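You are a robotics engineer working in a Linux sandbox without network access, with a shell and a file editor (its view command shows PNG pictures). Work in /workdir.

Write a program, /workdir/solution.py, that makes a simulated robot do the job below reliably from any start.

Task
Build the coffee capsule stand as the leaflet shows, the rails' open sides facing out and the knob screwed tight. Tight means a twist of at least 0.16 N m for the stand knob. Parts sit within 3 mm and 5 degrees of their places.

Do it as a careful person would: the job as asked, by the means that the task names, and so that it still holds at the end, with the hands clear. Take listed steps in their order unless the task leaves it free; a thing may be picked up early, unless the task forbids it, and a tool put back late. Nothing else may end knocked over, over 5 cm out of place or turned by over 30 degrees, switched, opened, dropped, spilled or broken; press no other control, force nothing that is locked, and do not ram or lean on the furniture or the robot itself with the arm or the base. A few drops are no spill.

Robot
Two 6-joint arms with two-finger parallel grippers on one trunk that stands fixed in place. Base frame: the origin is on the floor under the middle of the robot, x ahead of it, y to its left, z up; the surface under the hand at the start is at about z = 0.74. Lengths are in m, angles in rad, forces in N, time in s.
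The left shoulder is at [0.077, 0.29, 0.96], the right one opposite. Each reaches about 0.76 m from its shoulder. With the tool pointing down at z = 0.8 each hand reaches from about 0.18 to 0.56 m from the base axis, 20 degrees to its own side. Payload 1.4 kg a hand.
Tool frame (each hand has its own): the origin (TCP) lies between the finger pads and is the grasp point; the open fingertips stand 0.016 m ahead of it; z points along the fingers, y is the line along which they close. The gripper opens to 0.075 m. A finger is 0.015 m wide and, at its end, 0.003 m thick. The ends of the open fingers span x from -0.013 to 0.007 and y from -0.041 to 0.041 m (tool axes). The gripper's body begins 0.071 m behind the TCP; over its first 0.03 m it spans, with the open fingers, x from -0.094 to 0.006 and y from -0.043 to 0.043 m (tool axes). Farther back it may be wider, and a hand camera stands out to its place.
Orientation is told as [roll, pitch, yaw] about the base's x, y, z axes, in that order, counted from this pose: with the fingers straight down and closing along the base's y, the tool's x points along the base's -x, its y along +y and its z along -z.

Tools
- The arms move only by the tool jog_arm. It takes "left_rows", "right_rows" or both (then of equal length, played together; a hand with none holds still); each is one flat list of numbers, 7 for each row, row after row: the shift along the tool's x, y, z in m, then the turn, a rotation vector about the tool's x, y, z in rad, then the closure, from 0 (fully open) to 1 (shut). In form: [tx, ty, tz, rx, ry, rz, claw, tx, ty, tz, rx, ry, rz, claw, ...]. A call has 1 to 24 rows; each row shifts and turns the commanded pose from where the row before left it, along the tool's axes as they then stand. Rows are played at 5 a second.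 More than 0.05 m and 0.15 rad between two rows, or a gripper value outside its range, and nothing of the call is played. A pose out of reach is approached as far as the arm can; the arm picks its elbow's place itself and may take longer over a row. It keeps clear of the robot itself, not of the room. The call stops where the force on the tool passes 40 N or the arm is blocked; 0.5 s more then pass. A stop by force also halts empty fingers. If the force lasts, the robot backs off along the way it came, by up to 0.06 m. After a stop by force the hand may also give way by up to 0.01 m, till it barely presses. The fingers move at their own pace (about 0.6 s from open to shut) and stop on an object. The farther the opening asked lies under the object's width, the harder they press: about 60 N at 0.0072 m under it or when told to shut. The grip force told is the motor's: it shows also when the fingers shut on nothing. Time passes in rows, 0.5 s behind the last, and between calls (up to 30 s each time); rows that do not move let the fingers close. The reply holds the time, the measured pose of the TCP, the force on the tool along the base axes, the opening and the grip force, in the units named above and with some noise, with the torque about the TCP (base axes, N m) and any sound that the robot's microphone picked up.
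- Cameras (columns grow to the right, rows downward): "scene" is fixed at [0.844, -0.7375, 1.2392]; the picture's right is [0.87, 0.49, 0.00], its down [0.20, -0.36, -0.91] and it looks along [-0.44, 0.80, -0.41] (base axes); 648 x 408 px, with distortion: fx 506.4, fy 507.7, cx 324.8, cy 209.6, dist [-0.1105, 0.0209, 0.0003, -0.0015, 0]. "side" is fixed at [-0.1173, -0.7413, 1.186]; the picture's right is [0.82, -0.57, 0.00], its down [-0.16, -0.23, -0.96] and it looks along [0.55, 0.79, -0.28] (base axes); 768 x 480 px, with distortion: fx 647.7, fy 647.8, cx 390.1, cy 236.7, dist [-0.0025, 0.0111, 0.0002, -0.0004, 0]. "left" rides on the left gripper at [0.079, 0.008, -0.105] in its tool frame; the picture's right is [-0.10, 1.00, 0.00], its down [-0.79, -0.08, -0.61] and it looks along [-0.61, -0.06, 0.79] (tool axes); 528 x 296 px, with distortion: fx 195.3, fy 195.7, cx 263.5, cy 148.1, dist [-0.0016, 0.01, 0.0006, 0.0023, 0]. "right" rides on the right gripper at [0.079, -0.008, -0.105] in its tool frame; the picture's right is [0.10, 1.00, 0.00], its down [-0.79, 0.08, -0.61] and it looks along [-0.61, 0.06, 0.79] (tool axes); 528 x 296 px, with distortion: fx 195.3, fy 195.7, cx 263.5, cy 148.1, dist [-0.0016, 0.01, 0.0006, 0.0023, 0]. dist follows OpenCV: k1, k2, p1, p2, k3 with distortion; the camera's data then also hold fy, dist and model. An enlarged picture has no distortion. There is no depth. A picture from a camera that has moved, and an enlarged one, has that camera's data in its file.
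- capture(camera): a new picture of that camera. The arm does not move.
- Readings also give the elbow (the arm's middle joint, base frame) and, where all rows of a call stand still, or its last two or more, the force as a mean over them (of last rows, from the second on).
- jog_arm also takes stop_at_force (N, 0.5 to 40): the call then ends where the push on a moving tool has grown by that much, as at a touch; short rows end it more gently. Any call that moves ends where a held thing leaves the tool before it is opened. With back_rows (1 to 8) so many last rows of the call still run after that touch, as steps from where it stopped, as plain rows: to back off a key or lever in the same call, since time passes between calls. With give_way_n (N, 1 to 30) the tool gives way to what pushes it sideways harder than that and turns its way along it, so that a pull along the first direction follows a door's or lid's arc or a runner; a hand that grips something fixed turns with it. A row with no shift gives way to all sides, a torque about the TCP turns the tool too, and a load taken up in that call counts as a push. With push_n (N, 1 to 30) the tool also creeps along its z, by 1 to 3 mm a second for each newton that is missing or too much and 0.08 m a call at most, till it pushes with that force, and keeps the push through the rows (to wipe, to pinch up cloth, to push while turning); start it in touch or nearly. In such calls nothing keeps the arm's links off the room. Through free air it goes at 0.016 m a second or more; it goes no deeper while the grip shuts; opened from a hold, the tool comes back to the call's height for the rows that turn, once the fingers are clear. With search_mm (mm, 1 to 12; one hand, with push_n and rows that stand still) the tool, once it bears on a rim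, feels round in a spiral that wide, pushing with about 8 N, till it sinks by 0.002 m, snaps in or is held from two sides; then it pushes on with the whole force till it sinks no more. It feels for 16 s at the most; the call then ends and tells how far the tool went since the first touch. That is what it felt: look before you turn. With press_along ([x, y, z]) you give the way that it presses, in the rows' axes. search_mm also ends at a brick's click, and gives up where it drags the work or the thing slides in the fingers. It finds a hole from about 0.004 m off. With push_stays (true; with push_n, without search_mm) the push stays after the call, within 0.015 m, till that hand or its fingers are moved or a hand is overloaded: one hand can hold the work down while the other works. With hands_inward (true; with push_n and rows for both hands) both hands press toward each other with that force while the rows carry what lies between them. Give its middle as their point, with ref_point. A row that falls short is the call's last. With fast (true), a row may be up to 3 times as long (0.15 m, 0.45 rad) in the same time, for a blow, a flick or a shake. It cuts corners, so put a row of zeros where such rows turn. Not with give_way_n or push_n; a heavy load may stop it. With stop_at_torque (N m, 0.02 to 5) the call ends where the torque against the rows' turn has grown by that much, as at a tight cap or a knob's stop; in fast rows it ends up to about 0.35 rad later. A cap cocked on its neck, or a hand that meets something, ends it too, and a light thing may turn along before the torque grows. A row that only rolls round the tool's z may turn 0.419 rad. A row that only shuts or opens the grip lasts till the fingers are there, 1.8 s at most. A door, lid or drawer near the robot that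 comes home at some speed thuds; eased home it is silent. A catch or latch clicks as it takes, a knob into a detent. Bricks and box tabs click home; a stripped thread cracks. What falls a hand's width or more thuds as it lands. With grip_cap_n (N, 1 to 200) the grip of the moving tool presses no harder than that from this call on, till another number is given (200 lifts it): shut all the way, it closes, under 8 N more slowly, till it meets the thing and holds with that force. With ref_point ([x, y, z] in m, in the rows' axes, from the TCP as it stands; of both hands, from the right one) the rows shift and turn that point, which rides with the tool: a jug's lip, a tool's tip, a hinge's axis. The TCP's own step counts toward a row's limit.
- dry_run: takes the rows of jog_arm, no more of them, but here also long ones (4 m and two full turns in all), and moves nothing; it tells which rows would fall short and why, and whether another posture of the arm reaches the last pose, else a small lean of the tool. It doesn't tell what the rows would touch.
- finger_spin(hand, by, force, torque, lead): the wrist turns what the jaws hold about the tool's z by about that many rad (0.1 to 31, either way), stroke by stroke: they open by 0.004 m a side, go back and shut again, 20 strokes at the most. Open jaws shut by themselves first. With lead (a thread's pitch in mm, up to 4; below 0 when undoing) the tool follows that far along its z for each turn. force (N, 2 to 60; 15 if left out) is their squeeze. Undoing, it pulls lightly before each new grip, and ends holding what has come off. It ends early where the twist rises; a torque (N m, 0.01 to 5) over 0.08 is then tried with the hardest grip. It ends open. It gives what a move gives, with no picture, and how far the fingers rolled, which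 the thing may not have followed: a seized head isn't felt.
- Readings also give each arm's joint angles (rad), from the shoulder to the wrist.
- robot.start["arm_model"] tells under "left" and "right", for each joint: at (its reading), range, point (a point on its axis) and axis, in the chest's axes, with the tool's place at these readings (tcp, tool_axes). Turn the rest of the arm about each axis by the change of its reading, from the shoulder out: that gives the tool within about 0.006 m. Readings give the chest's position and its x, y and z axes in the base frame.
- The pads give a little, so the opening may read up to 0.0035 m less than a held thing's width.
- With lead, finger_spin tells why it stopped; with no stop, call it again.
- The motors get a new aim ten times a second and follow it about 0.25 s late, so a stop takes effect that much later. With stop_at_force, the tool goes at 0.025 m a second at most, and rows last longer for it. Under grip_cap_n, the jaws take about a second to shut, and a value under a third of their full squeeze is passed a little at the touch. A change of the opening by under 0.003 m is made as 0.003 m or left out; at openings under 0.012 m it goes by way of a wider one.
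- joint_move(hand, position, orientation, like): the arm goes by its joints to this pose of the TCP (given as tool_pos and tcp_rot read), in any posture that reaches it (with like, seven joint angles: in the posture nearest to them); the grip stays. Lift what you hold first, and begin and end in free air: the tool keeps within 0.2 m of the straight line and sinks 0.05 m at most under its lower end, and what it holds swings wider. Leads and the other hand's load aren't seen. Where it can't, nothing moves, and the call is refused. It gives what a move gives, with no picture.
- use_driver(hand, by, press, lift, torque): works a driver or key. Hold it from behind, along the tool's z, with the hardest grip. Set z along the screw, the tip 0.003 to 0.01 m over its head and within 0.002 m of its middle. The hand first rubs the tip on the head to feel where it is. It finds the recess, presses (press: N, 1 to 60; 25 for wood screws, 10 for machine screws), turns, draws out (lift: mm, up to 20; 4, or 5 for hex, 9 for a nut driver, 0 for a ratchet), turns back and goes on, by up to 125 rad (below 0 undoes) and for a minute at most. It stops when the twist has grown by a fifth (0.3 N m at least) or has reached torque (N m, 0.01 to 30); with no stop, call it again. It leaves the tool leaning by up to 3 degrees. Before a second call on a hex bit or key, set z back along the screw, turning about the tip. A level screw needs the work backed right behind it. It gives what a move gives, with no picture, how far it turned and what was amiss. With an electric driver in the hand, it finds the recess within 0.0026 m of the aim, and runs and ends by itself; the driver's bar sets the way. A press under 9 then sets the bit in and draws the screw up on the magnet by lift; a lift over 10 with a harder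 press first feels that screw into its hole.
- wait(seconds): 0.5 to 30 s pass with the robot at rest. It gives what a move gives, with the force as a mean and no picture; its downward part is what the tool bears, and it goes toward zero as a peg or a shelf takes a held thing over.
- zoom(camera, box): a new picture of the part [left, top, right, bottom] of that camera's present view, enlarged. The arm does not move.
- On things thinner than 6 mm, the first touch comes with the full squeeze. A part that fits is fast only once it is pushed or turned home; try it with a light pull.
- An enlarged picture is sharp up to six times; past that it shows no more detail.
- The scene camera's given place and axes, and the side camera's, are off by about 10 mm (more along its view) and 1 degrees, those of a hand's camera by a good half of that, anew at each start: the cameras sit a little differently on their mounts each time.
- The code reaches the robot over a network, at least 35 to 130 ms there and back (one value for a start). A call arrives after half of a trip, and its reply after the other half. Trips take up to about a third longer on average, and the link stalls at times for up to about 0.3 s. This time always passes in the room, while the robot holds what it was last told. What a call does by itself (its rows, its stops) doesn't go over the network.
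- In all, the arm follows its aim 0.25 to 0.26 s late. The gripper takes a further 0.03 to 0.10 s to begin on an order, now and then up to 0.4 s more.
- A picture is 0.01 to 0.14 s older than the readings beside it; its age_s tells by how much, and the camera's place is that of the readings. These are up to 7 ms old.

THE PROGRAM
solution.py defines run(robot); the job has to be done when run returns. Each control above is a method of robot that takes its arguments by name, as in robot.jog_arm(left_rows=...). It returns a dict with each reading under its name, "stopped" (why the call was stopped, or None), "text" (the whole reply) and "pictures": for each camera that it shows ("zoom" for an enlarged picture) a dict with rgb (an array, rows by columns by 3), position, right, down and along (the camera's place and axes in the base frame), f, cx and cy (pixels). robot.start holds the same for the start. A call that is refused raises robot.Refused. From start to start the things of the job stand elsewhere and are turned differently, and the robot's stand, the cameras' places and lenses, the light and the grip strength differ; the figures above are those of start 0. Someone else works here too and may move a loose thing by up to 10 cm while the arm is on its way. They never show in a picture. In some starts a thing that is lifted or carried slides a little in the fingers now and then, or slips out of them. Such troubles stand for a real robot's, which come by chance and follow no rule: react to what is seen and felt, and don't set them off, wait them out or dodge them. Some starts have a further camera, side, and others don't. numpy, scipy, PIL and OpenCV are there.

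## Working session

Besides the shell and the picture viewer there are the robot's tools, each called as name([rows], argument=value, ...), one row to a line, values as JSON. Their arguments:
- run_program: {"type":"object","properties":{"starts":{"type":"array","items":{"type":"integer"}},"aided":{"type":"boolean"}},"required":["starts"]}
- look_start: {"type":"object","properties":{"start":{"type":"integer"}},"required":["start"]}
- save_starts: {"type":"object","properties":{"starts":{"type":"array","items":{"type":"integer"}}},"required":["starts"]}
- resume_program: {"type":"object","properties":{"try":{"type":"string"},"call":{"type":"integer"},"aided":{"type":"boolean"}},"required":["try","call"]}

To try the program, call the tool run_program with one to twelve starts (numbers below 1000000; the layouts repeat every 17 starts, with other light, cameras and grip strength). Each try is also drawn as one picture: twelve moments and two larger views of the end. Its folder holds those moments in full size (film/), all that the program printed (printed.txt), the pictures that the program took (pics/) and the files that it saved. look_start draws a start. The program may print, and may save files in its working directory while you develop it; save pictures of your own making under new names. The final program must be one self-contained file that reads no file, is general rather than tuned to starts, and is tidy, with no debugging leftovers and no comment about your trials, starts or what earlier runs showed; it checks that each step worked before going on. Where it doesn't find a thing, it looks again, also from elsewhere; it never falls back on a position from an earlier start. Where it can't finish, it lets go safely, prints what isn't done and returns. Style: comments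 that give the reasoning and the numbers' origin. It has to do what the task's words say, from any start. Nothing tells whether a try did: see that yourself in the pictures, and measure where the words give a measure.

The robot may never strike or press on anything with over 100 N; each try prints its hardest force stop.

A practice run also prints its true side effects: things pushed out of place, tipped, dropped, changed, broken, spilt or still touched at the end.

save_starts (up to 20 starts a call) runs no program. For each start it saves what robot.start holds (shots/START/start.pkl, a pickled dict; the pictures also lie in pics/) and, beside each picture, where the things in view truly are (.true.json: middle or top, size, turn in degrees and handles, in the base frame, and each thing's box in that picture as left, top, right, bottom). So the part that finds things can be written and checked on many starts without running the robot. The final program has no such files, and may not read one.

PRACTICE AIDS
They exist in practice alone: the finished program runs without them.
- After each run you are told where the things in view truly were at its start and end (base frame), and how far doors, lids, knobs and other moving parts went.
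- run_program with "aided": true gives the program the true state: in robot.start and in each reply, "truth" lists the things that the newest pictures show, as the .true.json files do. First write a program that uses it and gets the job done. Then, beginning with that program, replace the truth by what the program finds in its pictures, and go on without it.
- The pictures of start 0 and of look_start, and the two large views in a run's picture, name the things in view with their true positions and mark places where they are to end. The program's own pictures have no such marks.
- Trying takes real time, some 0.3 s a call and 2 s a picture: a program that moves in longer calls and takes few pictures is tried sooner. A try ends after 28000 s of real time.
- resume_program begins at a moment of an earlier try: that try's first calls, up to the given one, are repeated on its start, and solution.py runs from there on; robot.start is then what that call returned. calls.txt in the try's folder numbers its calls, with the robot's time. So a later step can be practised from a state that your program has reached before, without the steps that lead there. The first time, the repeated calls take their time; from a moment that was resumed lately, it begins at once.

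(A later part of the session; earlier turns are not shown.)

View /workdir/v/m_scene0.png

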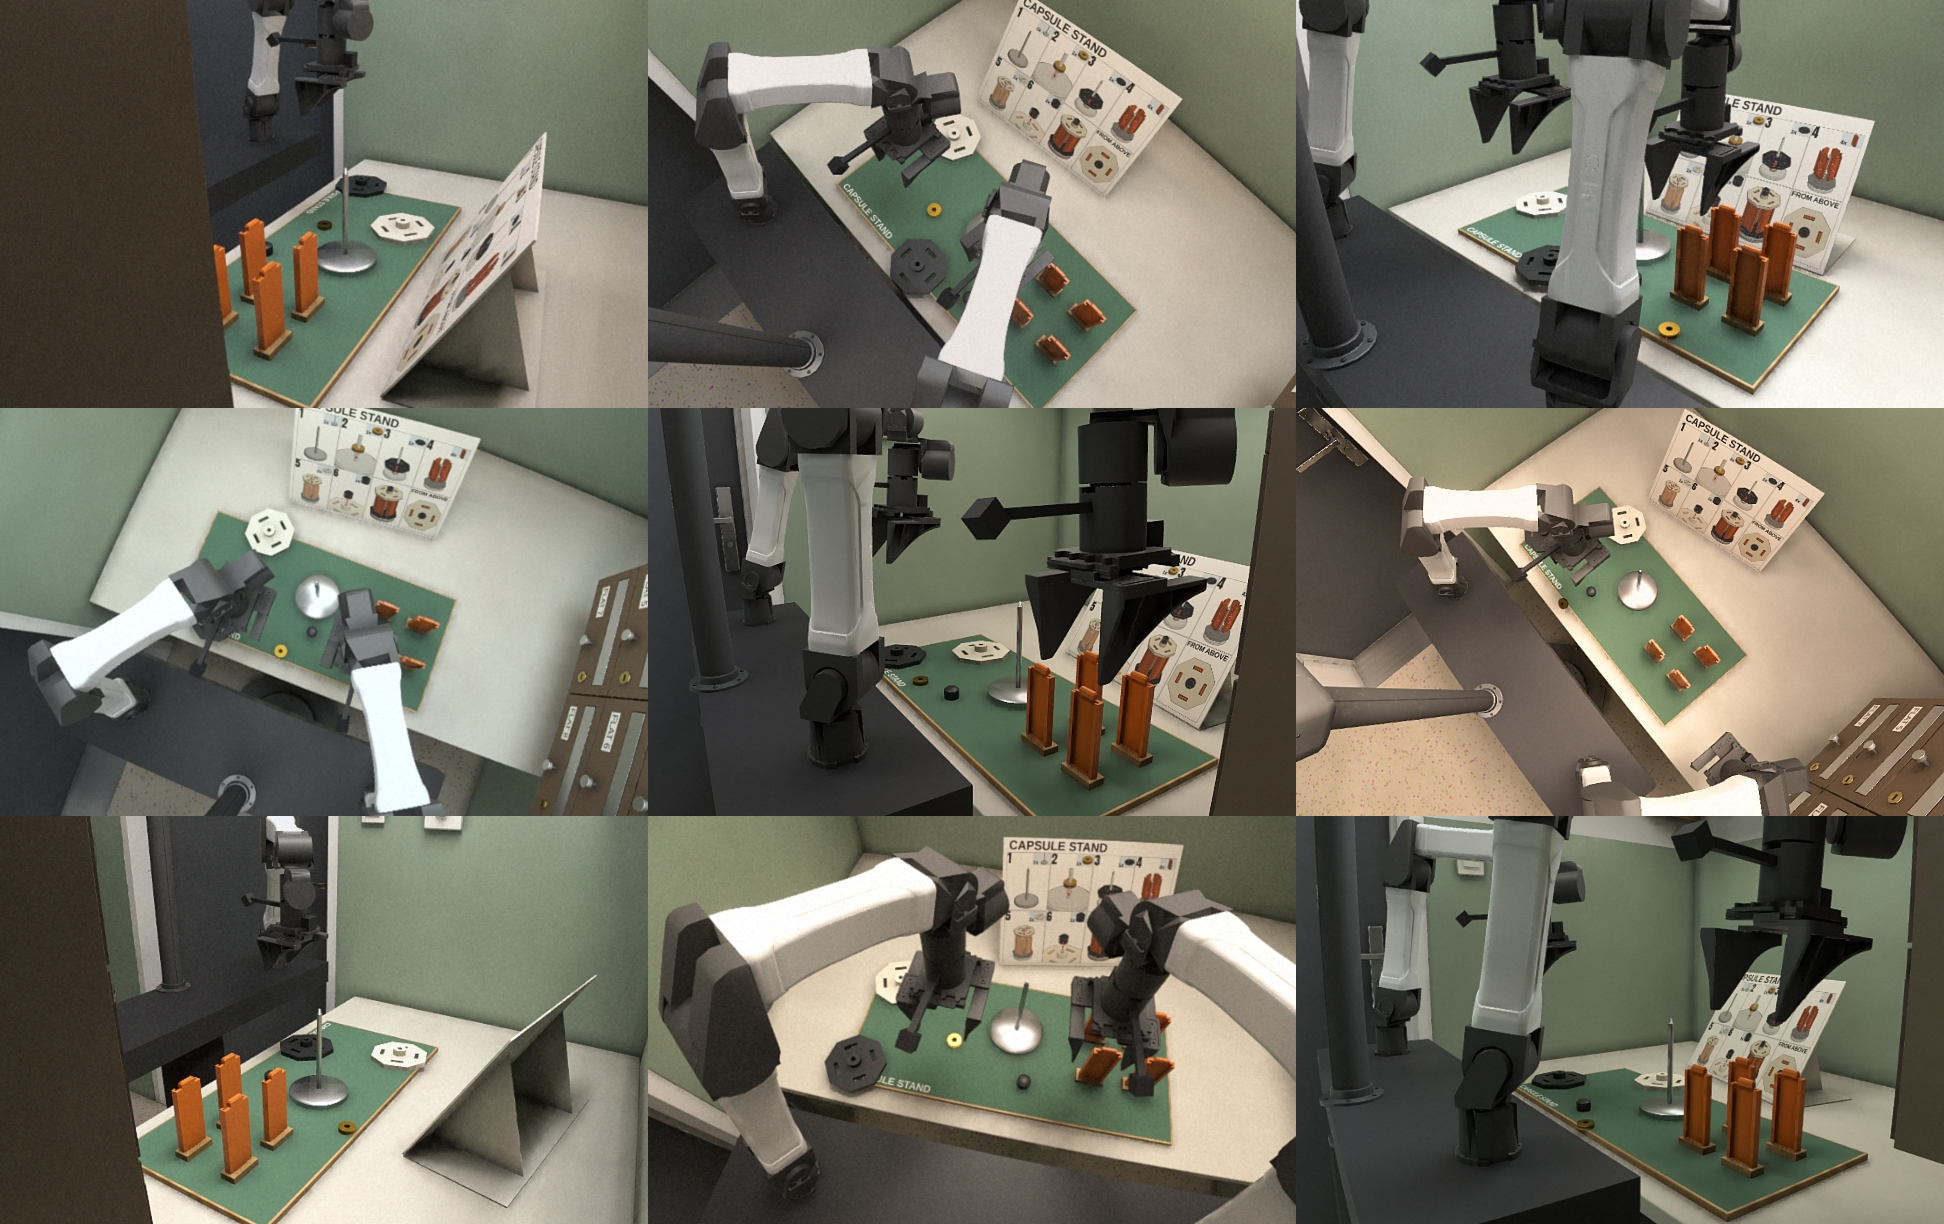

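View /workdir/v/m_scene1.png

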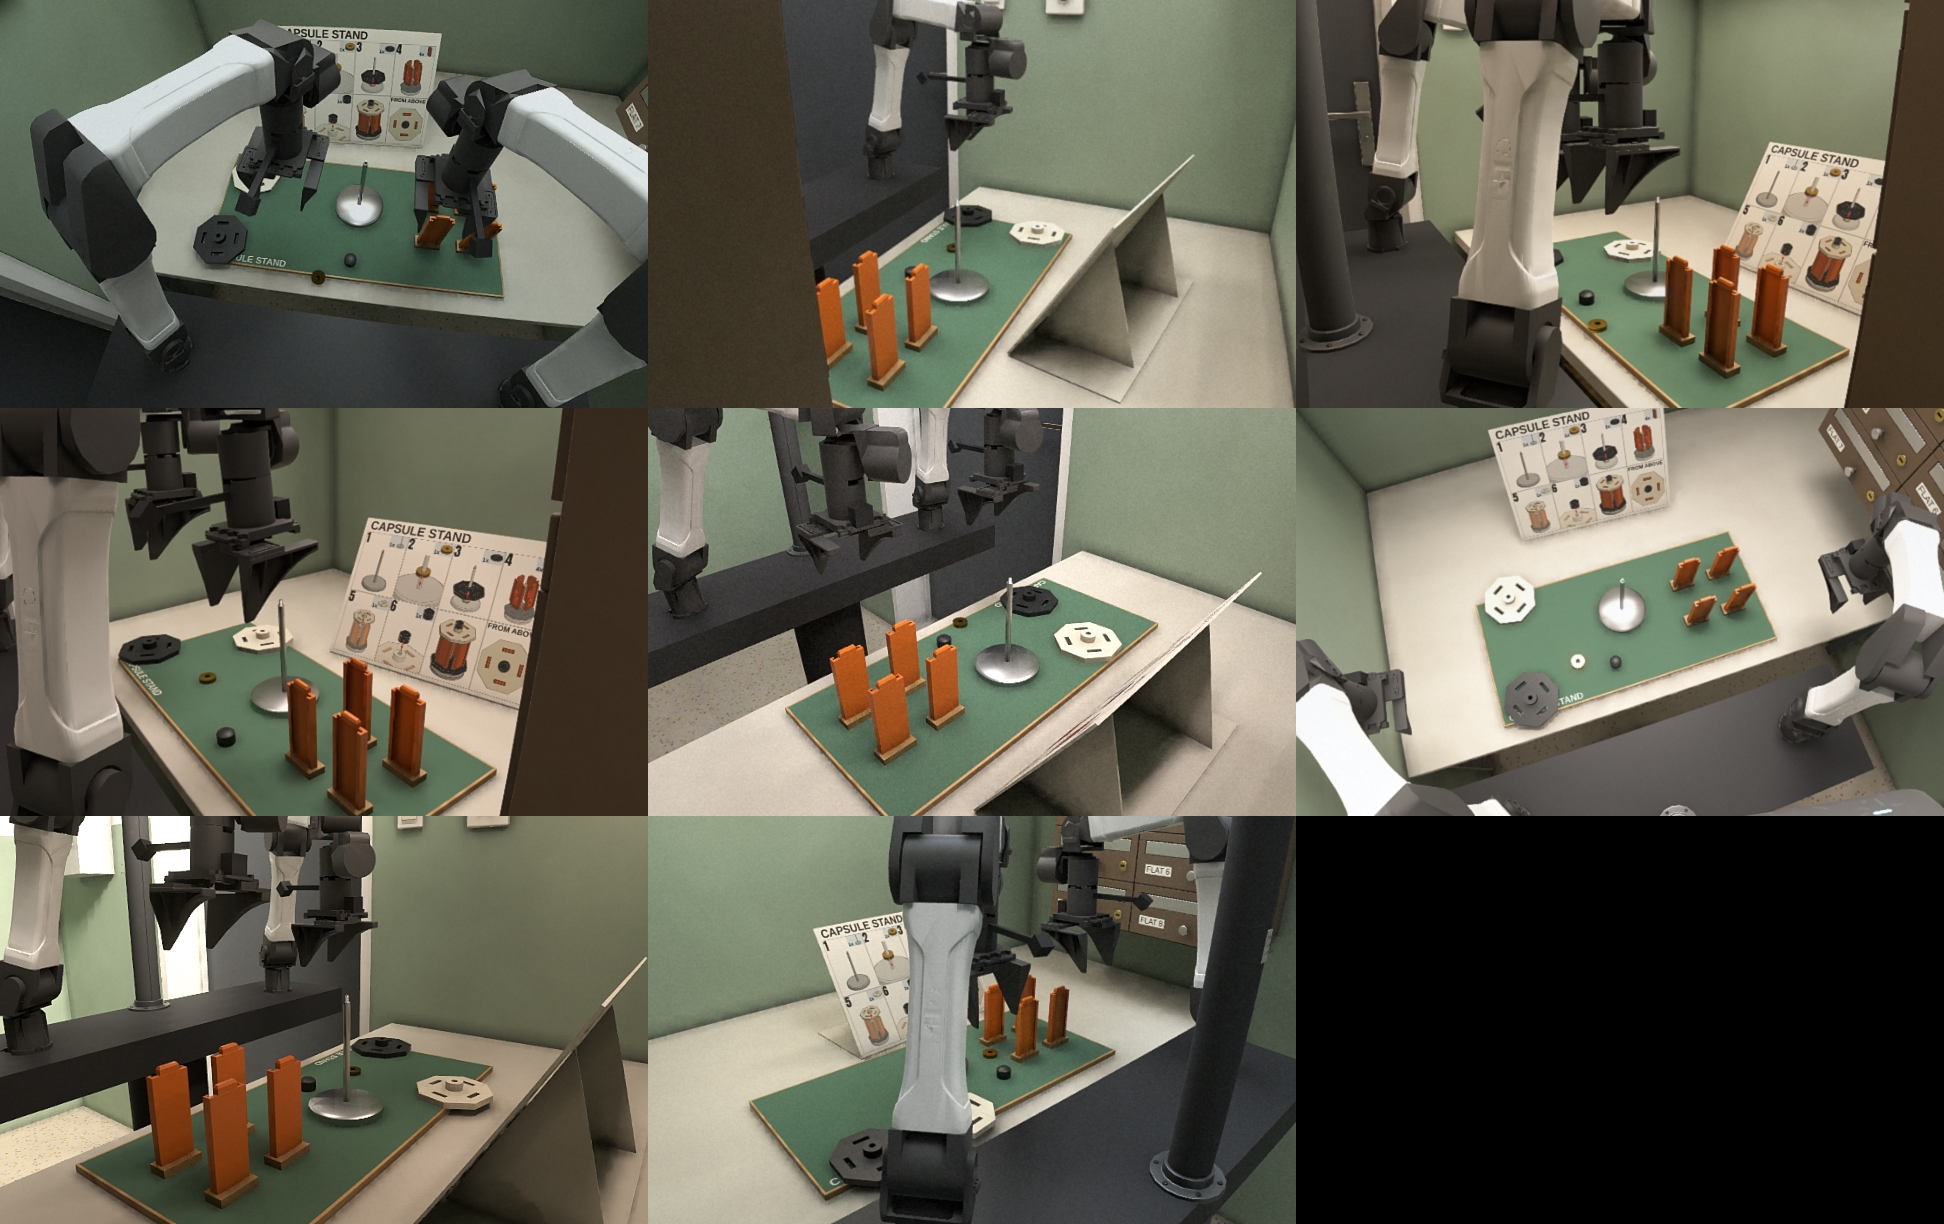

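View /workdir/v/m_left0.png

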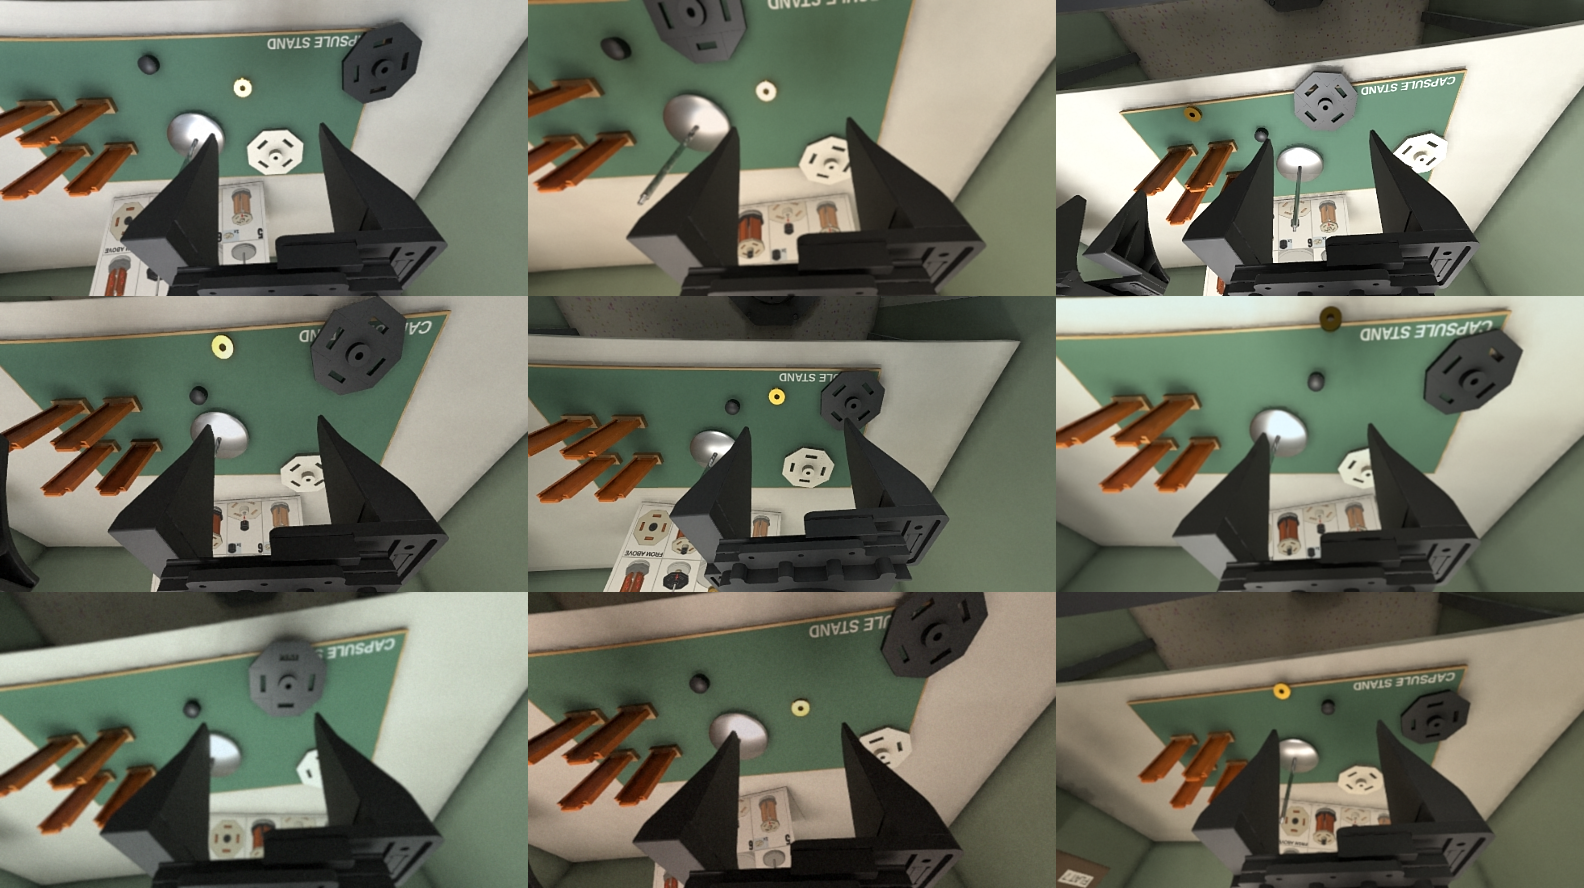

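```bash
cd /workdir; cat > tools_truth.py <<'E'
import json,glob,pickle
def truth(i):
    T={}
    for f in glob.glob(f'/workdir/shots/{i}/pics/*.true.json'):
        for t in json.load(open(f))['things']:
            T[(t['name'],tuple(t['centre']))]=t
    return list(T.values())
if __name__=='__main__':
  for i in range(17):
    d=pickle.load(open(f'shots/{i}/start.pkl','rb'))
    print('==',i,d['left_tool_pos'],d['right_tool_pos'],d['chest position'],d['chest axes'][0],[ (k,list(map(float,v['position'].round(2)))) for k,v in d['pictures'].items() if k in('scene','side')])
    s='';o=[]
    for t in sorted(truth(i),key=lambda t:t['name']):
        if any(w in t['name'] for w in ['stand','rail','bearing','work board']): s+=f"{t['name'].replace('capsule ','').replace('stand ','')} {t['centre']} {t.get('yaw')} {t.get('size') if i<3 or 'board' in t['name'] else ''}; ".replace(', ',',').replace('0.','.')
        else: o.append(t['name'])
    print(s); print('   other:',sorted(set(o))[:6])
E
python3 tools_truth.py
```

```text
== 0 [0.3075, 0.1329, 1.0093] [0.26, -0.4702, 1.0112] [0.0, -0.0001, 0.96] [1.0, 0.0, 0.0] [('scene', [0.84, -0.74, 1.24]), ('side', [-0.12, -0.74, 1.19])]
black disc [.329,.349,.764] 13.0 [.124,.124,.025]; rail [.478,-.17,.821] -9.0 [.052,.012,.135]; rail [.478,-.27,.821] -9.0 [.052,.012,.135]; rail [.378,-.17,.821] -9.0 [.052,.012,.135]; rail [.378,-.27,.821] -9.0 [.052,.012,.135]; foot [.46,.0,.845] -9.0 [.12,.12,.186]; cream disc [.51,.168,.764] 46.0 [.124,.124,.025]; green work board [.43,.0,.752] -9.0 [.7,.32,.024]; knob [.31,-.046,.763] -175.0 [.028,.028,.022]; thrust bearing [.356,.107,.756] -151.0 [.032,.032,.009]; 
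   other: ['letter box door of flat 6', 'letter box door of flat 7', 'letter box door of flat 8', 'letter box lock of flat 8', 'letter flap of flat 7', 'letter flap of flat 8']
== 1 [0.3092, 0.1243, 0.9774] [0.3045, -0.1359, 0.9769] [0.0001, 0.0001, 0.96] [1.0, 0.0, 0.0] [('scene', [0.17, -0.23, 1.74]), ('side', [0.76, 0.12, 2.07])]
black disc [.241,.007,.764] -177.0 [.124,.124,.025]; rail [.428,-.22,.821] -9.0 [.052,.012,.135]; rail [.428,-.32,.821] -9.0 [.052,.012,.135]; rail [.328,-.22,.821] -9.0 [.052,.012,.135]; rail [.328,-.32,.821] -9.0 [.052,.012,.135]; foot [.41,-.05,.845] -9.0 [.12,.12,.186]; cream disc [.519,.2,.764] 68.0 [.124,.124,.025]; green work board [.38,-.05,.752] -9.0 [.7,.32,.024]; knob [.277,-.123,.763] -122.0 [.028,.028,.022]; thrust bearing [.355,.085,.756] 68.0 [.032,.032,.009]; 
   other: []
== 2 [0.2624, 0.0744, 1.0204] [0.3444, -0.1968, 0.9766] [0.0, -0.0, 0.9599] [1.0, 0.0, 0.0] [('scene', [-0.18, -0.55, 1.25]), ('side', [0.47, 0.16, 1.8])]
black disc [.351,.08,.764] 125.0 [.124,.124,.025]; rail [.528,-.17,.821] -9.0 [.052,.012,.135]; rail [.528,-.27,.821] -9.0 [.052,.012,.135]; rail [.428,-.17,.821] -9.0 [.052,.012,.135]; rail [.428,-.27,.821] -9.0 [.052,.012,.135]; foot [.51,.0,.845] -9.0 [.12,.12,.186]; leaflet [.761,-.098,.873] -9.0 [.42,.193,.265]; cream disc [.516,.296,.764] 145.0 [.124,.124,.025]; green work board [.48,.0,.752] -9.0 [.7,.32,.024]; knob [.407,-.069,.763] 5.0 [.028,.028,.022]; thrust bearing [.34,-.196,.756] 88.0 [.032,.032,.009]; 
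   other: []
== 3 [0.3056, 0.1216, 0.9773] [0.3041, -0.1364, 0.9769] [-0.0001, 0.0001, 0.9601] [1.0, 0.0, 0.0] [('scene', [0.29, -0.08, 1.78]), ('side', [0.64, 0.46, 1.61])]
black disc [.312,.236,.764] -122.0 ; rail [.478,-.17,.821] -9.0 ; rail [.478,-.27,.821] -9.0 ; rail [.378,-.17,.821] -9.0 ; rail [.378,-.27,.821] -9.0 ; foot [.46,.0,.845] -9.0 ; cream disc [.579,.186,.764] -132.0 ; green work board [.43,.0,.752] -9.0 [.7,.32,.024]; knob [.368,-.019,.763] 144.0 ; thrust bearing [.293,.039,.756] 18.0 ; 
   other: []
== 4 [0.2639, 0.0667, 1.0215] [0.2239, -0.5065, 1.0193] [0.0002, 0.0001, 0.96] [1.0, 0.0, 0.0] [('scene', [-0.07, -0.83, 1.18]), ('side', [0.2, -0.3, 1.77])]
black disc [.335,.201,.764] 138.0 ; rail [.478,-.27,.821] -9.0 ; rail [.478,-.37,.821] -9.0 ; rail [.378,-.27,.821] -9.0 ; rail [.378,-.37,.821] -9.0 ; foot [.46,-.1,.845] -9.0 ; cream disc [.511,.121,.764] 81.0 ; green work board [.43,-.1,.752] -9.0 [.7,.32,.024]; knob [.345,-.044,.763] 159.0 ; thrust bearing [.323,.048,.756] 29.0 ; 
   other: ['letter box door of flat 6', 'letter box door of flat 7', 'letter box door of flat 8', 'letter box lock of flat 8', 'letter flap of flat 7', 'letter flap of flat 8']
== 5 [0.3169, 0.1069, 0.977] [0.2608, -0.4676, 0.9761] [-0.0001, 0.0001, 0.9599] [1.0, 0.0, 0.0] [('scene', [0.24, -0.21, 1.8]), ('side', [0.36, 0.39, 2.11])]
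black disc [.355,.326,.764] -123.0 ; rail [.478,-.17,.821] -9.0 ; rail [.478,-.27,.821] -9.0 ; rail [.378,-.17,.821] -9.0 ; rail [.378,-.27,.821] -9.0 ; foot [.46,.0,.845] -9.0 ; cream disc [.563,.188,.764] -116.0 ; green work board [.43,.0,.752] -9.0 [.7,.32,.024]; knob [.351,.084,.763] -8.0 ; thrust bearing [.265,.11,.754] 53.0 ; 
   other: ['letter box door of flat 6', 'letter box door of flat 8', 'letter box lock of flat 7', 'letter box lock of flat 8', 'letter flap of flat 6', 'letter flap of flat 8']
== 6 [0.273, 0.0153, 0.9779] [0.211, -0.5151, 1.0049] [-0.0, 0.0, 0.9599] [1.0, 0.0, 0.0] [('scene', [0.92, -0.83, 1.28]), ('side', [0.16, -0.38, 1.76])]
black disc [.322,.065,.764] 83.0 ; rail [.478,-.27,.821] -9.0 ; rail [.478,-.37,.821] -9.0 ; rail [.378,-.27,.821] -9.0 ; rail [.378,-.37,.821] -9.0 ; foot [.46,-.1,.845] -9.0 ; cream disc [.531,.141,.764] 16.0 ; green work board [.43,-.1,.752] -9.0 [.7,.32,.024]; knob [.346,-.106,.763] 158.0 ; thrust bearing [.569,-.179,.756] -73.0 ; 
   other: ['letter box door of flat 5', 'letter box door of flat 7', 'letter box door of flat 8', 'letter flap of flat 7', 'letter flap of flat 8']
== 7 [0.3097, 0.1226, 0.9772] [0.309, -0.1281, 0.977] [-0.0001, 0.0, 0.9599] [1.0, 0.0, 0.0] [('scene', [0.03, 0.02, 1.48]), ('side', [0.7, -0.03, 1.8])]
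black disc [.309,.325,.764] -145.0 ; rail [.478,-.17,.821] -9.0 ; rail [.478,-.27,.821] -9.0 ; rail [.378,-.17,.821] -9.0 ; rail [.378,-.27,.821] -9.0 ; foot [.46,.0,.845] -9.0 ; cream disc [.536,.292,.764] -16.0 ; green work board [.43,.0,.752] -9.0 [.7,.32,.024]; knob [.34,-.033,.763] 112.0 ; thrust bearing [.407,.13,.756] 89.0 ; 
   other: []
== 8 [0.2585, 0.084, 1.0057] [0.2369, -0.4998, 1.0328] [-0.0, -0.0, 0.96] [1.0, 0.0, 0.0] [('scene', [-0.1, -0.8, 1.07]), ('side', [0.22, -0.28, 1.8])]
black disc [.426,.264,.764] 1.0 ; rail [.528,-.22,.821] -9.0 ; rail [.528,-.32,.821] -9.0 ; rail [.428,-.22,.821] -9.0 ; rail [.428,-.32,.821] -9.0 ; foot [.51,-.05,.845] -9.0 ; cream disc [.622,.115,.764] 35.0 ; green work board [.48,-.05,.752] -9.0 [.7,.32,.024]; knob [.372,.05,.763] -14.0 ; thrust bearing [.327,-.037,.756] 162.0 ; 
   other: ['letter box door of flat 6', 'letter box door of flat 7', 'letter box door of flat 8', 'letter box lock of flat 8', 'letter flap of flat 8']
== 9 [0.3079, 0.1325, 1.0039] [0.3045, -0.1363, 0.9772] [-0.0001, 0.0001, 0.9601] [1.0, 0.0, 0.0] [('scene', [0.03, 0.01, 1.48]), ('side', [0.55, -0.06, 2.13])]
black disc [.325,.32,.764] -174.0 ; rail [.478,-.17,.821] -9.0 ; rail [.478,-.27,.821] -9.0 ; rail [.378,-.17,.821] -9.0 ; rail [.378,-.27,.821] -9.0 ; foot [.46,.0,.845] -9.0 ; cream disc [.521,.278,.764] -156.0 ; green work board [.43,.0,.752] -9.0 [.7,.32,.024]; knob [.312,.007,.763] -42.0 ; thrust bearing [.265,.074,.754] 81.0 ; 
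   other: []
== 10 [0.3271, 0.2242, 1.0022] [0.2864, -0.4245, 0.974] [-0.0001, -0.0001, 0.96] [1.0, 0.0, 0.0] [('scene', [0.8, -0.7, 1.26]), ('side', [0.01, 0.18, 2.14])]
black disc [.267,.381,.764] -2.0 ; rail [.428,-.12,.821] -9.0 ; rail [.428,-.22,.821] -9.0 ; rail [.328,-.12,.821] -9.0 ; rail [.328,-.22,.821] -9.0 ; cream disc [.466,.351,.764] -83.0 ; knob [.304,.051,.763] 35.0 ; thrust bearing [.322,.198,.756] 167.0 ; 
   other: ['letter box door of flat 6', 'letter box door of flat 7', 'letter box door of flat 8', 'letter box lock of flat 5', 'letter box lock of flat 6', 'letter flap of flat 6']
== 11 [0.2975, 0.1526, 0.9773] [0.2624, -0.0772, 1.0119] [0.0, 0.0001, 0.96] [1.0, 0.0, 0.0] [('scene', [-0.04, -0.63, 1.17]), ('side', [0.28, -0.03, 1.83])]
black disc [.366,.359,.764] 165.0 ; rail [.528,-.07,.821] -9.0 ; rail [.528,-.17,.821] -9.0 ; rail [.428,-.07,.821] -9.0 ; rail [.428,-.17,.821] -9.0 ; foot [.51,.1,.845] -9.0 ; cream disc [.583,.29,.764] -153.0 ; green work board [.48,.1,.752] -9.0 [.7,.32,.024]; knob [.366,.115,.763] -45.0 ; thrust bearing [.336,.022,.756] -114.0 ; 
   other: ['letter box door of flat 6', 'letter box door of flat 8', 'letter box lock of flat 6', 'letter box lock of flat 8', 'letter flap of flat 6', 'letter flap of flat 8']
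== 12 [0.2996, 0.1474, 1.0267] [0.3033, -0.1393, 1.0128] [-0.0001, 0.0001, 0.9601] [1.0, 0.0, 0.0] [('scene', [0.03, -0.67, 1.22]), ('side', [0.52, 0.05, 1.82])]
black disc [.339,.338,.764] -28.0 ; rail [.478,-.17,.821] -9.0 ; rail [.478,-.27,.821] -9.0 ; rail [.378,-.17,.821] -9.0 ; rail [.378,-.27,.821] -9.0 ; foot [.46,.0,.845] -9.0 ; cream disc [.555,.231,.764] -18.0 ; green work board [.43,.0,.752] -9.0 [.7,.32,.024]; knob [.318,-.05,.763] -132.0 ; thrust bearing [.381,.146,.756] 109.0 ; 
   other: []
== 13 [0.3286, 0.2209, 0.977] [0.3213, -0.0942, 0.977] [0.0002, -0.0, 0.9601] [1.0, 0.0, 0.0] [('scene', [0.96, -0.42, 1.27]), ('side', [0.14, 0.27, 1.72])]
black disc [.38,.319,.764] 106.0 ; rail [.528,-.07,.821] -9.0 ; rail [.528,-.17,.821] -9.0 ; rail [.428,-.07,.821] -9.0 ; rail [.428,-.17,.821] -9.0 ; foot [.51,.1,.845] -9.0 ; cream disc [.572,.271,.764] -37.0 ; green work board [.48,.1,.752] -9.0 [.7,.32,.024]; knob [.373,.065,.763] -55.0 ; thrust bearing [.337,.142,.756] -14.0 ; 
   other: ['letter box door of flat 6', 'letter box door of flat 8', 'letter flap of flat 8']
== 14 [0.2752, 0.4474, 1.0133] [0.2478, -0.4812, 0.9755] [0.0001, -0.0002, 0.96] [1.0, 0.0, 0.0] [('scene', [0.09, 0.08, 1.8]), ('side', [0.77, 0.03, 1.8])]
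black disc [.313,.22,.764] 25.0 ; rail [.478,-.22,.821] -9.0 ; rail [.478,-.32,.821] -9.0 ; rail [.378,-.22,.821] -9.0 ; rail [.378,-.32,.821] -9.0 ; cream disc [.573,.21,.764] 125.0 ; knob [.336,.006,.763] -6.0 ; thrust bearing [.367,.091,.756] 12.0 ; 
   other: ['letter box door of flat 6', 'letter box door of flat 7', 'letter box door of flat 8', 'letter box lock of flat 5', 'letter box lock of flat 6', 'letter box lock of flat 7']
== 15 [0.3108, 0.1217, 0.9775] [0.3027, -0.153, 1.029] [0.0, -0.0001, 0.9599] [1.0, 0.0, 0.0] [('scene', [0.85, -0.61, 1.09]), ('side', [-0.11, 0.58, 1.83])]
black disc [.346,.319,.764] -76.0 ; rail [.478,-.17,.821] -9.0 ; rail [.478,-.27,.821] -9.0 ; rail [.378,-.17,.821] -9.0 ; rail [.378,-.27,.821] -9.0 ; foot [.46,.0,.845] -9.0 ; cream disc [.578,.16,.764] -105.0 ; green work board [.43,.0,.752] -9.0 [.7,.32,.024]; knob [.356,.035,.763] 113.0 ; thrust bearing [.377,.15,.756] 86.0 ; 
   other: ['letter box door of flat 6', 'letter box door of flat 8', 'letter flap of flat 8']
== 16 [0.2729, 0.0234, 0.9774] [0.322, -0.2941, 0.9772] [0.0001, -0.0002, 0.9601] [1.0, 0.0, 0.0] [('scene', [-0.22, 0.48, 1.26]), ('side', [0.06, -0.1, 1.73])]
black disc [.347,.203,.764] 88.0 ; rail [.528,-.22,.821] -9.0 ; rail [.528,-.32,.821] -9.0 ; rail [.428,-.22,.821] -9.0 ; rail [.428,-.32,.821] -9.0 ; foot [.51,-.05,.845] -9.0 ; cream disc [.348,.031,.764] 8.0 ; green work board [.48,-.05,.752] -9.0 [.7,.32,.024]; knob [.399,-.127,.763] -141.0 ; thrust bearing [.483,-.167,.756] 165.0 ; 
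   other: ['letter box door of flat 6', 'letter box door of flat 8', 'letter box lock of flat 5', 'letter box lock of flat 7', 'letter flap of flat 6', 'letter flap of flat 8']
```

```bash
cd /workdir; cat > solution.py <<'E'
import numpy as np, os, time
def run(robot):
    print(os.getcwd(), [m for m in dir(robot) if not m.startswith('_')])
    print(robot.start.get('truth'))
    for box in ([330,0,540,200],[335,0,440,100],[420,30,535,150],[325,55,420,150],[385,100,490,200]):
        t=time.time()
        r=robot.zoom(camera='scene',box=box)
        p=r['pictures']['zoom']
        print(time.time()-t,{k:(v if k!='rgb' else v.shape) for k,v in p.items()})
    print(r['text'])
    print([k for k in r])
    r=robot.zoom(camera='scene',box=[235,230,305,300])
    r=robot.zoom(camera='scene',box=[360,255,460,370])
    r=robot.zoom(camera='left',box=[100,80,220,220])
    p=r['pictures']['zoom']
    print({k:(v if k!='rgb' else v.shape) for k,v in p.items()})
    r=robot.jog_arm(left_rows=[0,0,0,0,0,0,1]*4)
    print(r['text'], list(r['pictures']), [k for k in r])
    r=robot.capture(camera='left')
    print(r['text'], list(r['pictures']), [k for k in r])
E
```

```text
(no output)
```

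run_program(starts=[1], aided=true)

```text
start 1: the program ran to its end; ended at 3 s after 10 calls; force stops 0; side effects: none; picture: runs/002_start1/film.png
truly, at the start (base frame, m): thrust bearing middle [0.355, 0.085, 0.756], turned 68.0 degrees; black stand disc middle [0.241, 0.007, 0.764], turned -177.0 degrees; capsule rail middle [0.428, -0.22, 0.821], turned -90.0 degrees; capsule rail middle [0.428, -0.32, 0.821], turned -90.0 degrees; capsule rail middle [0.328, -0.22, 0.821], turned -90.0 degrees; capsule rail middle [0.328, -0.32, 0.821], turned -90.0 degrees; cream stand disc middle [0.519, 0.2, 0.764], turned 68.0 degrees; stand knob middle [0.277, -0.123, 0.763], turned -122.0 degrees; capsule stand foot middle [0.41, -0.05, 0.845], turned -90.0 degrees; green work board middle [0.38, -0.05, 0.752], turned -90.0 degrees
truly, at the end (base frame, m): thrust bearing middle [0.355, 0.085, 0.756], turned 68.0 degrees; black stand disc middle [0.241, 0.007, 0.764], turned -177.0 degrees; capsule rail middle [0.428, -0.22, 0.821], turned -90.0 degrees; capsule rail middle [0.428, -0.32, 0.821], turned -90.0 degrees; capsule rail middle [0.328, -0.22, 0.821], turned -90.0 degrees; capsule rail middle [0.328, -0.32, 0.821], turned -90.0 degrees; cream stand disc middle [0.519, 0.2, 0.764], turned 68.0 degrees; stand knob middle [0.277, -0.123, 0.763], turned -122.0 degrees; capsule stand foot middle [0.41, -0.05, 0.845], turned -90.0 degrees; green work board middle [0.38, -0.05, 0.752], turned -90.0 degrees
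   ]), 'down': array([-0.6317, -0.6935, -0.3465]), 'along': array([ 0.2333,  0.2561, -0.9381]), 'f': 1422.2, 'cx': -184.5, 'cy': 603.2, 'age_s': 0.026, 'rgb': (411, 648, 3)}
0.44596409797668457 {'position': array([ 0.1726, -0.2343,  1.7368]), 'right': array([ 0.7392, -0.6734,  0.    ]), 'down': array([-0.6317, -0.6935, -0.3465]), 'along': array([ 0.2333,  0.2561, -0.9381]), 'f': 1860.5, 'cx': 119.2, 'cy': 661.1, 'age_s': 0.027, 'rgb': (411, 648, 3)}
0.3949716091156006 {'position': array([ 0.1726, -0.2343,  1.7368]), 'right': array([ 0.7392, -0.6734,  0.    ]), 'down': array([-0.6317, -0.6935, -0.3465]), 'along': array([ 0.2333,  0.2561, -0.9381]), 'f': 1774.2, 'cx': -136.7, 'cy': 448.9, 'age_s': 0.027, 'rgb': (411, 648, 3)}
4.01 times; it has an f, cx and cy of its own
['stopped', 'text', '4.01 times; it has an f, cx and cy of its own', 'truth', 'pictures']
{'position': array([0.2307, 0.1326, 1.0825]), 'right': array([ 0.1003,  0.9949, -0.0099]), 'down': array([ 0.7847, -0.0731,  0.6155]), 'along': array([ 0.6116, -0.0695, -0.7881]), 'f': 413.7, 'cx': 483.6, 'cy': 144.1, 'age_s': 0.037, 'rgb': (296, 528, 3)}
time_s: 2.6
left_tool_pos: [0.3093, 0.1243, 0.9774]
left_tcp_rot: [-0.01, -0.002, -0.001]
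left_ft_force: [-0.6, -0.2, -0.1]
left_mean force: [0.49, -0.13, 0.15]
left_torque: [0.0, 0.0, 0.01]
left_grip_width: 0.0
left_finger_force: 43.0
left_joint angles: [0.536, 0.262, 0.0, 1.539, 1.335, 1.564, 0.534]
left_elbow: [0.1361, 0.2549, 1.2149]
right_tool_pos: [0.3046, -0.1359, 0.9769]
right_tcp_rot: [0.007, 0.0, 0.002]
right_ft_force: [-0.5, -0.6, -0.5]
right_mean force: [-0.04, 0.04, 0.13]
right_torque: [-0.01, -0.03, -0.02]
right_grip_width: 0.075
right_finger_force: 0.1
right_joint angles: [0.513, 0.225, 0.0, 1.587, 1.326, 1.564, 0.511]
right_elbow: [0.129, -0.261, 1.2171]
left joints allow a turn about the tool's z of: [2.793, -1.571]
chest position: [0.0001, 0.0001, 0.96]
chest axes: [[1.0, 0.0, 0.0], [0.0, 1.0, 0.0], [0.0, 0.0, 1.0]] [] ['stopped', 'text', 'time_s', 'left_tool_pos', 'left_tcp_rot', 'left_ft_force', 'left_mean force', 'left_torque', 'left_grip_width', 'left_finger_force', 'left_joint angles', 'left_elbow', 'right_tool_pos', 'right_tcp_rot', 'right_ft_force', 'right_mean force', 'right_torque', 'right_grip_width', 'right_finger_force', 'right_joint angles', 'right_elbow', "left joints allow a turn about the tool's z of", 'chest position', 'chest axes', 'truth', 'pictures']
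taken ['left'] ['stopped', 'text', 'taken', 'truth', 'pictures']
```

```bash
cd /workdir; ls -R runs/002_start1; head -c 1500 runs/002_start1/printed.txt; cat runs/002_start1/calls.txt; cat > mont.py <<'E'
import sys
from PIL import Image
def mont(files,out,n=3,scale=1.0):
    ims=[Image.open(f).convert('RGB') for f in files]
    ims=[i.resize((int(i.width*scale),int(i.height*scale)),Image.LANCZOS) for i in ims]
    w=max(i.width for i in ims);h=max(i.height for i in ims)
    M=Image.new('RGB',(w*min(n,len(ims)),h*((len(ims)+n-1)//n)))
    for j,i in enumerate(ims): M.paste(i,((j%n)*w,(j//n)*h))
    M.save(out)
if __name__=='__main__':
    mont(sys.argv[4:],sys.argv[1],int(sys.argv[2]),float(sys.argv[3]))
E
python3 mont.py v/a.png 3 1 runs/002_start1/pics/*zoom*.png
```

```text
runs/002_start1:
calls.txt
film
film.png
pics
printed.txt
solution.py

runs/002_start1/film:
00_0s.png
01_0s.png
02_0s.png
03_0s.png
04_0s.png
05_0s.png
06_3s.png
07_3s.png
08_3s.png
09_3s.png
10_3s.png
11_3s.png

runs/002_start1/pics:
000_left.json
000_left.png
000_right.json
000_right.png
000_scene.json
000_scene.png
000_side.json
000_side.png
001_zoom.json
001_zoom.png
002_zoom.json
002_zoom.png
003_zoom.json
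003_zoom.png
004_zoom.json
004_zoom.png
005_zoom.json
005_zoom.png
006_zoom.json
006_zoom.png
007_zoom.json
007_zoom.png
008_zoom.json
008_zoom.png
010_left.json
010_left.png
/workdir/runs/002_start1 ['Refused', 'start']
[{'name': 'thrust bearing', 'centre': [0.355, 0.085, 0.756], 'size': [0.032, 0.032, 0.009], 'yaw': 68.0, 'tilt': 0, 'foot_top_z': [0.752, 0.761]}, {'name': 'black stand disc', 'centre': [0.241, 0.007, 0.764], 'size': [0.124, 0.124, 0.025], 'yaw': -177.0, 'tilt': 0, 'foot_top_z': [0.752, 0.777]}, {'name': 'capsule rail', 'centre': [0.428, -0.22, 0.821], 'size': [0.052, 0.012, 0.135], 'yaw': -90.0, 'tilt': 0, 'foot_top_z': [0.754, 0.889]}, {'name': 'capsule rail', 'centre': [0.428, -0.32, 0.821], 'size': [0.052, 0.012, 0.135], 'yaw': -90.0, 'tilt': 0, 'foot_top_z': [0.754, 0.889]}, {'name': 'capsule rail', 'centre': [0.328, -0.22, 0.821], 'size': [0.052, 0.012, 0.135], 'yaw': -90.0, 'tilt': 0, 'foot_top_z': [0.754, 0.889]}, {'name': 'capsule rail', 'centre': [0.328, -0.32, 0.821], 'size': [0.052, 0.012, 0.135], 'yaw': -90.0, 'tilt': 0, 'foot_top_z': [0.754, 0.889]}, {'name': 'cream stand disc', 'centre': [0.519, 0.2, 0.764], 'size': [0.124, 0.124, 0.025], 'yaw': 68.0, 'tilt': 0, 'foot_top_z': [0.752, 0.777]}, {'name': 'stand knob', 'centre': [0.277, -0.123, 0.763], 'size': [0.028, 0.028, 0.022], 'yaw': -122.0, 'tilt': 0, 'foot_top_z': [0.752, 0.774]}, {'name': 'capsule stand foot', 'centre': [0.41, -0.05, 0.845], 'size': [0.12, 0.12, 0.186], 'yaw': -90.0, 'tilt': 0, 'foot_top_z': [0.752, 0.938]}, {'name': 'green work board', 'centre': [0.38, -0.05, 0.752], 'size': [0.7, 0.32, 0.024], 'yaw': -90.0, 'tilt': 0, 'foot_top_z': [0.74, 0.71 0.1 s zoom
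2 0.2 s zoom
3 0.3 s zoom
4 0.4 s zoom
5 0.5 s zoom
6 0.6 s zoom
7 0.7 s zoom
8 0.8 s zoom
9 2.6 s jog_arm
10 2.7 s capture
```

View /workdir/v/a.png

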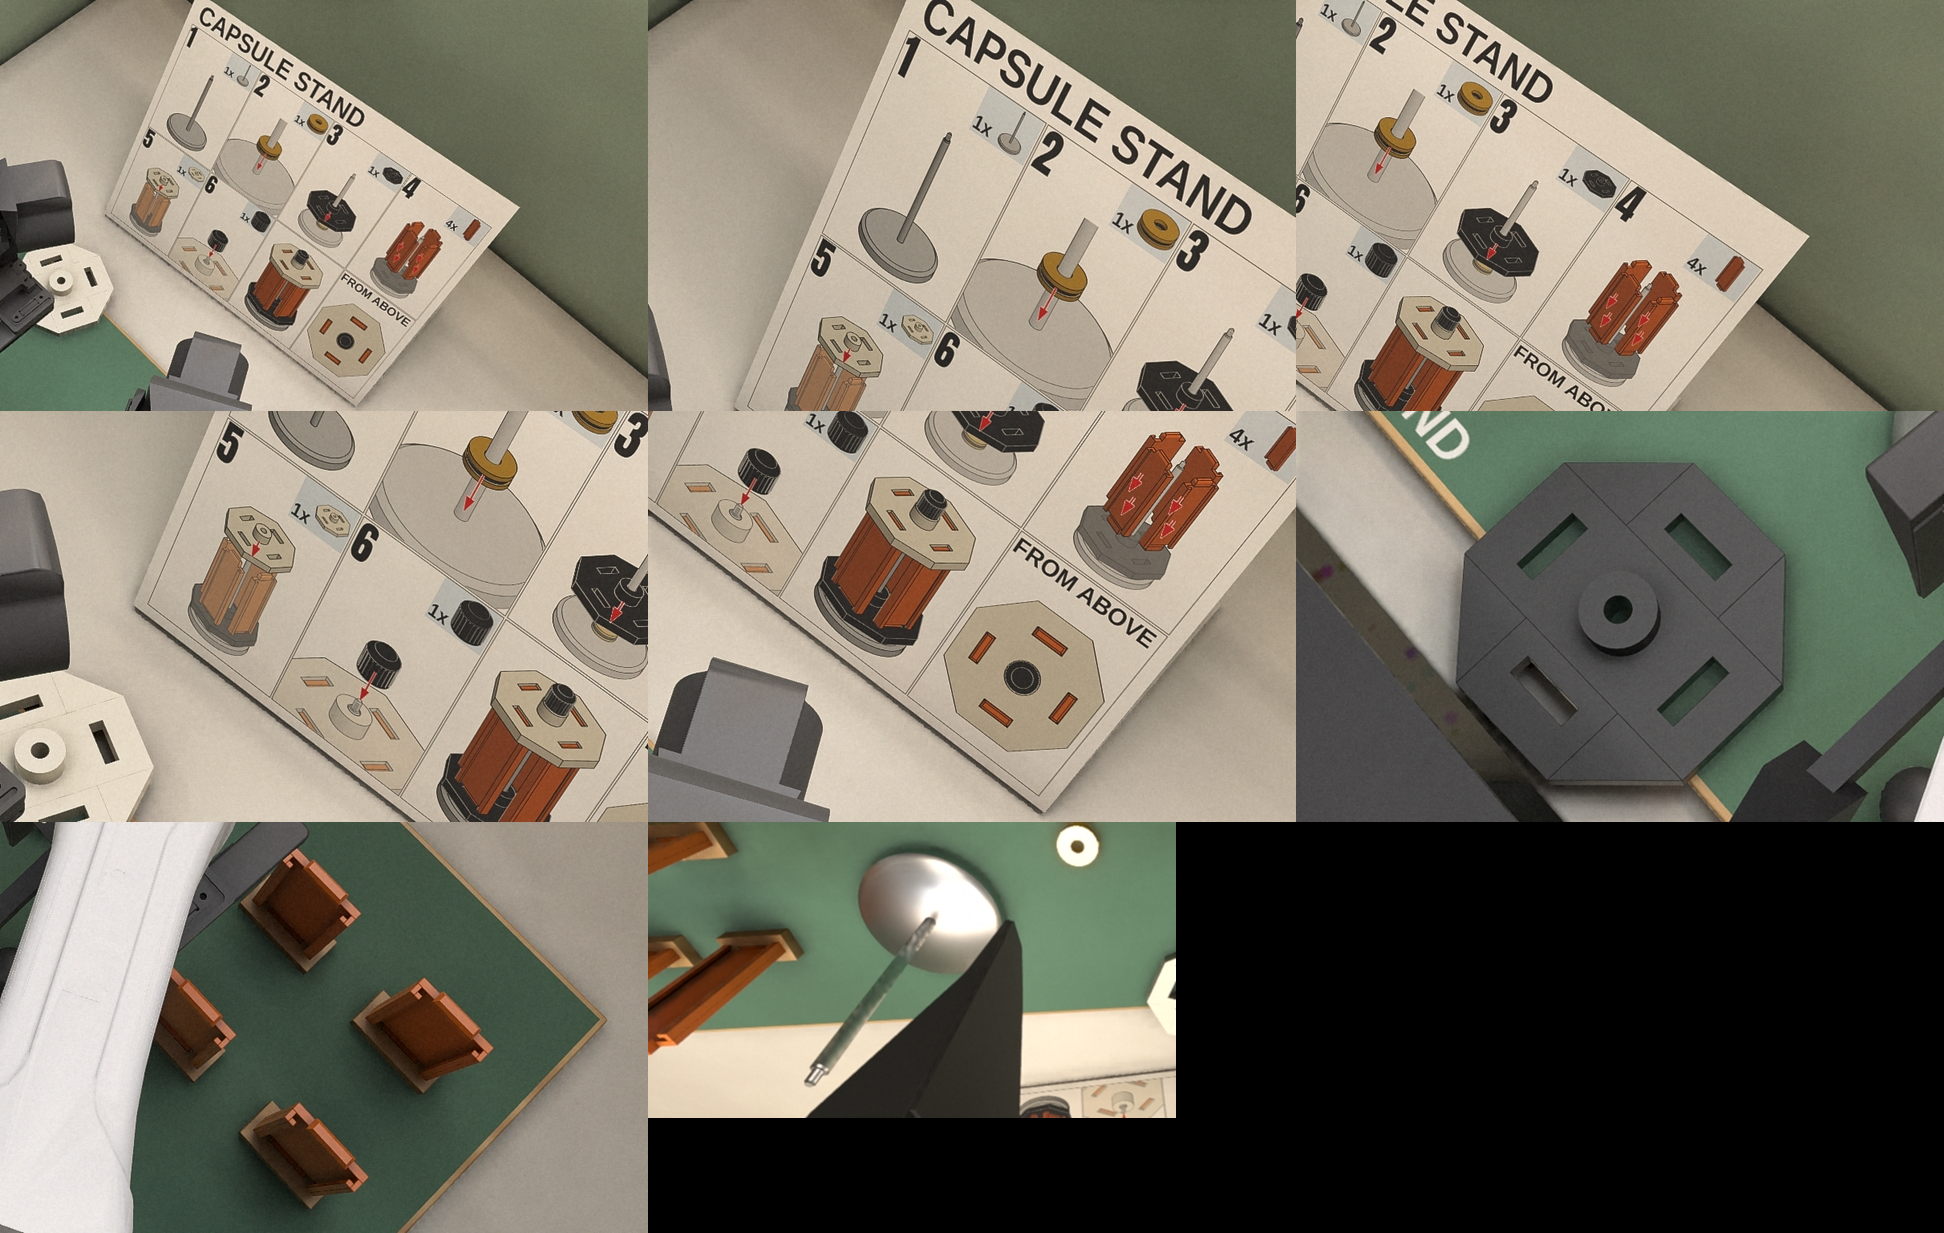

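```bash
cd /workdir; cat > solution.py <<'E'
import numpy as np, cv2
def proj(p,X):
    R=np.array([p['right'],p['down'],p['along']]);c=R@(np.array(X)-p['position'])
    K=np.array([[p['f'],0,p['cx']],[0,p.get('fy',p['f']),p['cy']],[0,0,1]])
    uv,_=cv2.projectPoints(c[None],np.zeros(3),np.zeros(3),K,np.array(p.get('dist',np.zeros(5)),float))
    return uv.ravel(),c[2]
def run(robot):
    S=robot.start; T={}
    for t in S['truth']: T.setdefault(t['name'],[]).append(np.array(t['centre']))
    def z(cam,X,size):
        p=S['pictures'][cam]; (u,v),d=proj(p,X); r=size/2*p['f']/d
        try: robot.zoom(camera=cam,box=[u-r,v-r,u+r,v+r])
        except robot.Refused as e: print(e)
    F=T['capsule stand foot'][0]
    for cam in ['scene']:
        z(cam,F+[0,0,.075],.06); z(cam,F+[0,0,-.08],.09)
        R=T['capsule rail'][1]
        z(cam,R+[0,0,.055],.06); z(cam,R+[0,0,-.055],.06)
        z(cam,T['stand knob'][0],.05); z(cam,T['thrust bearing'][0],.05); z(cam,T['cream stand disc'][0],.09)
        z(cam,np.array(S['right_tool_pos'])+[0,0,.07],.2)
        z(cam,np.array(S['right_tool_pos'])+[0.02,0,.02],.1)
E
```

```text
(no output)
```

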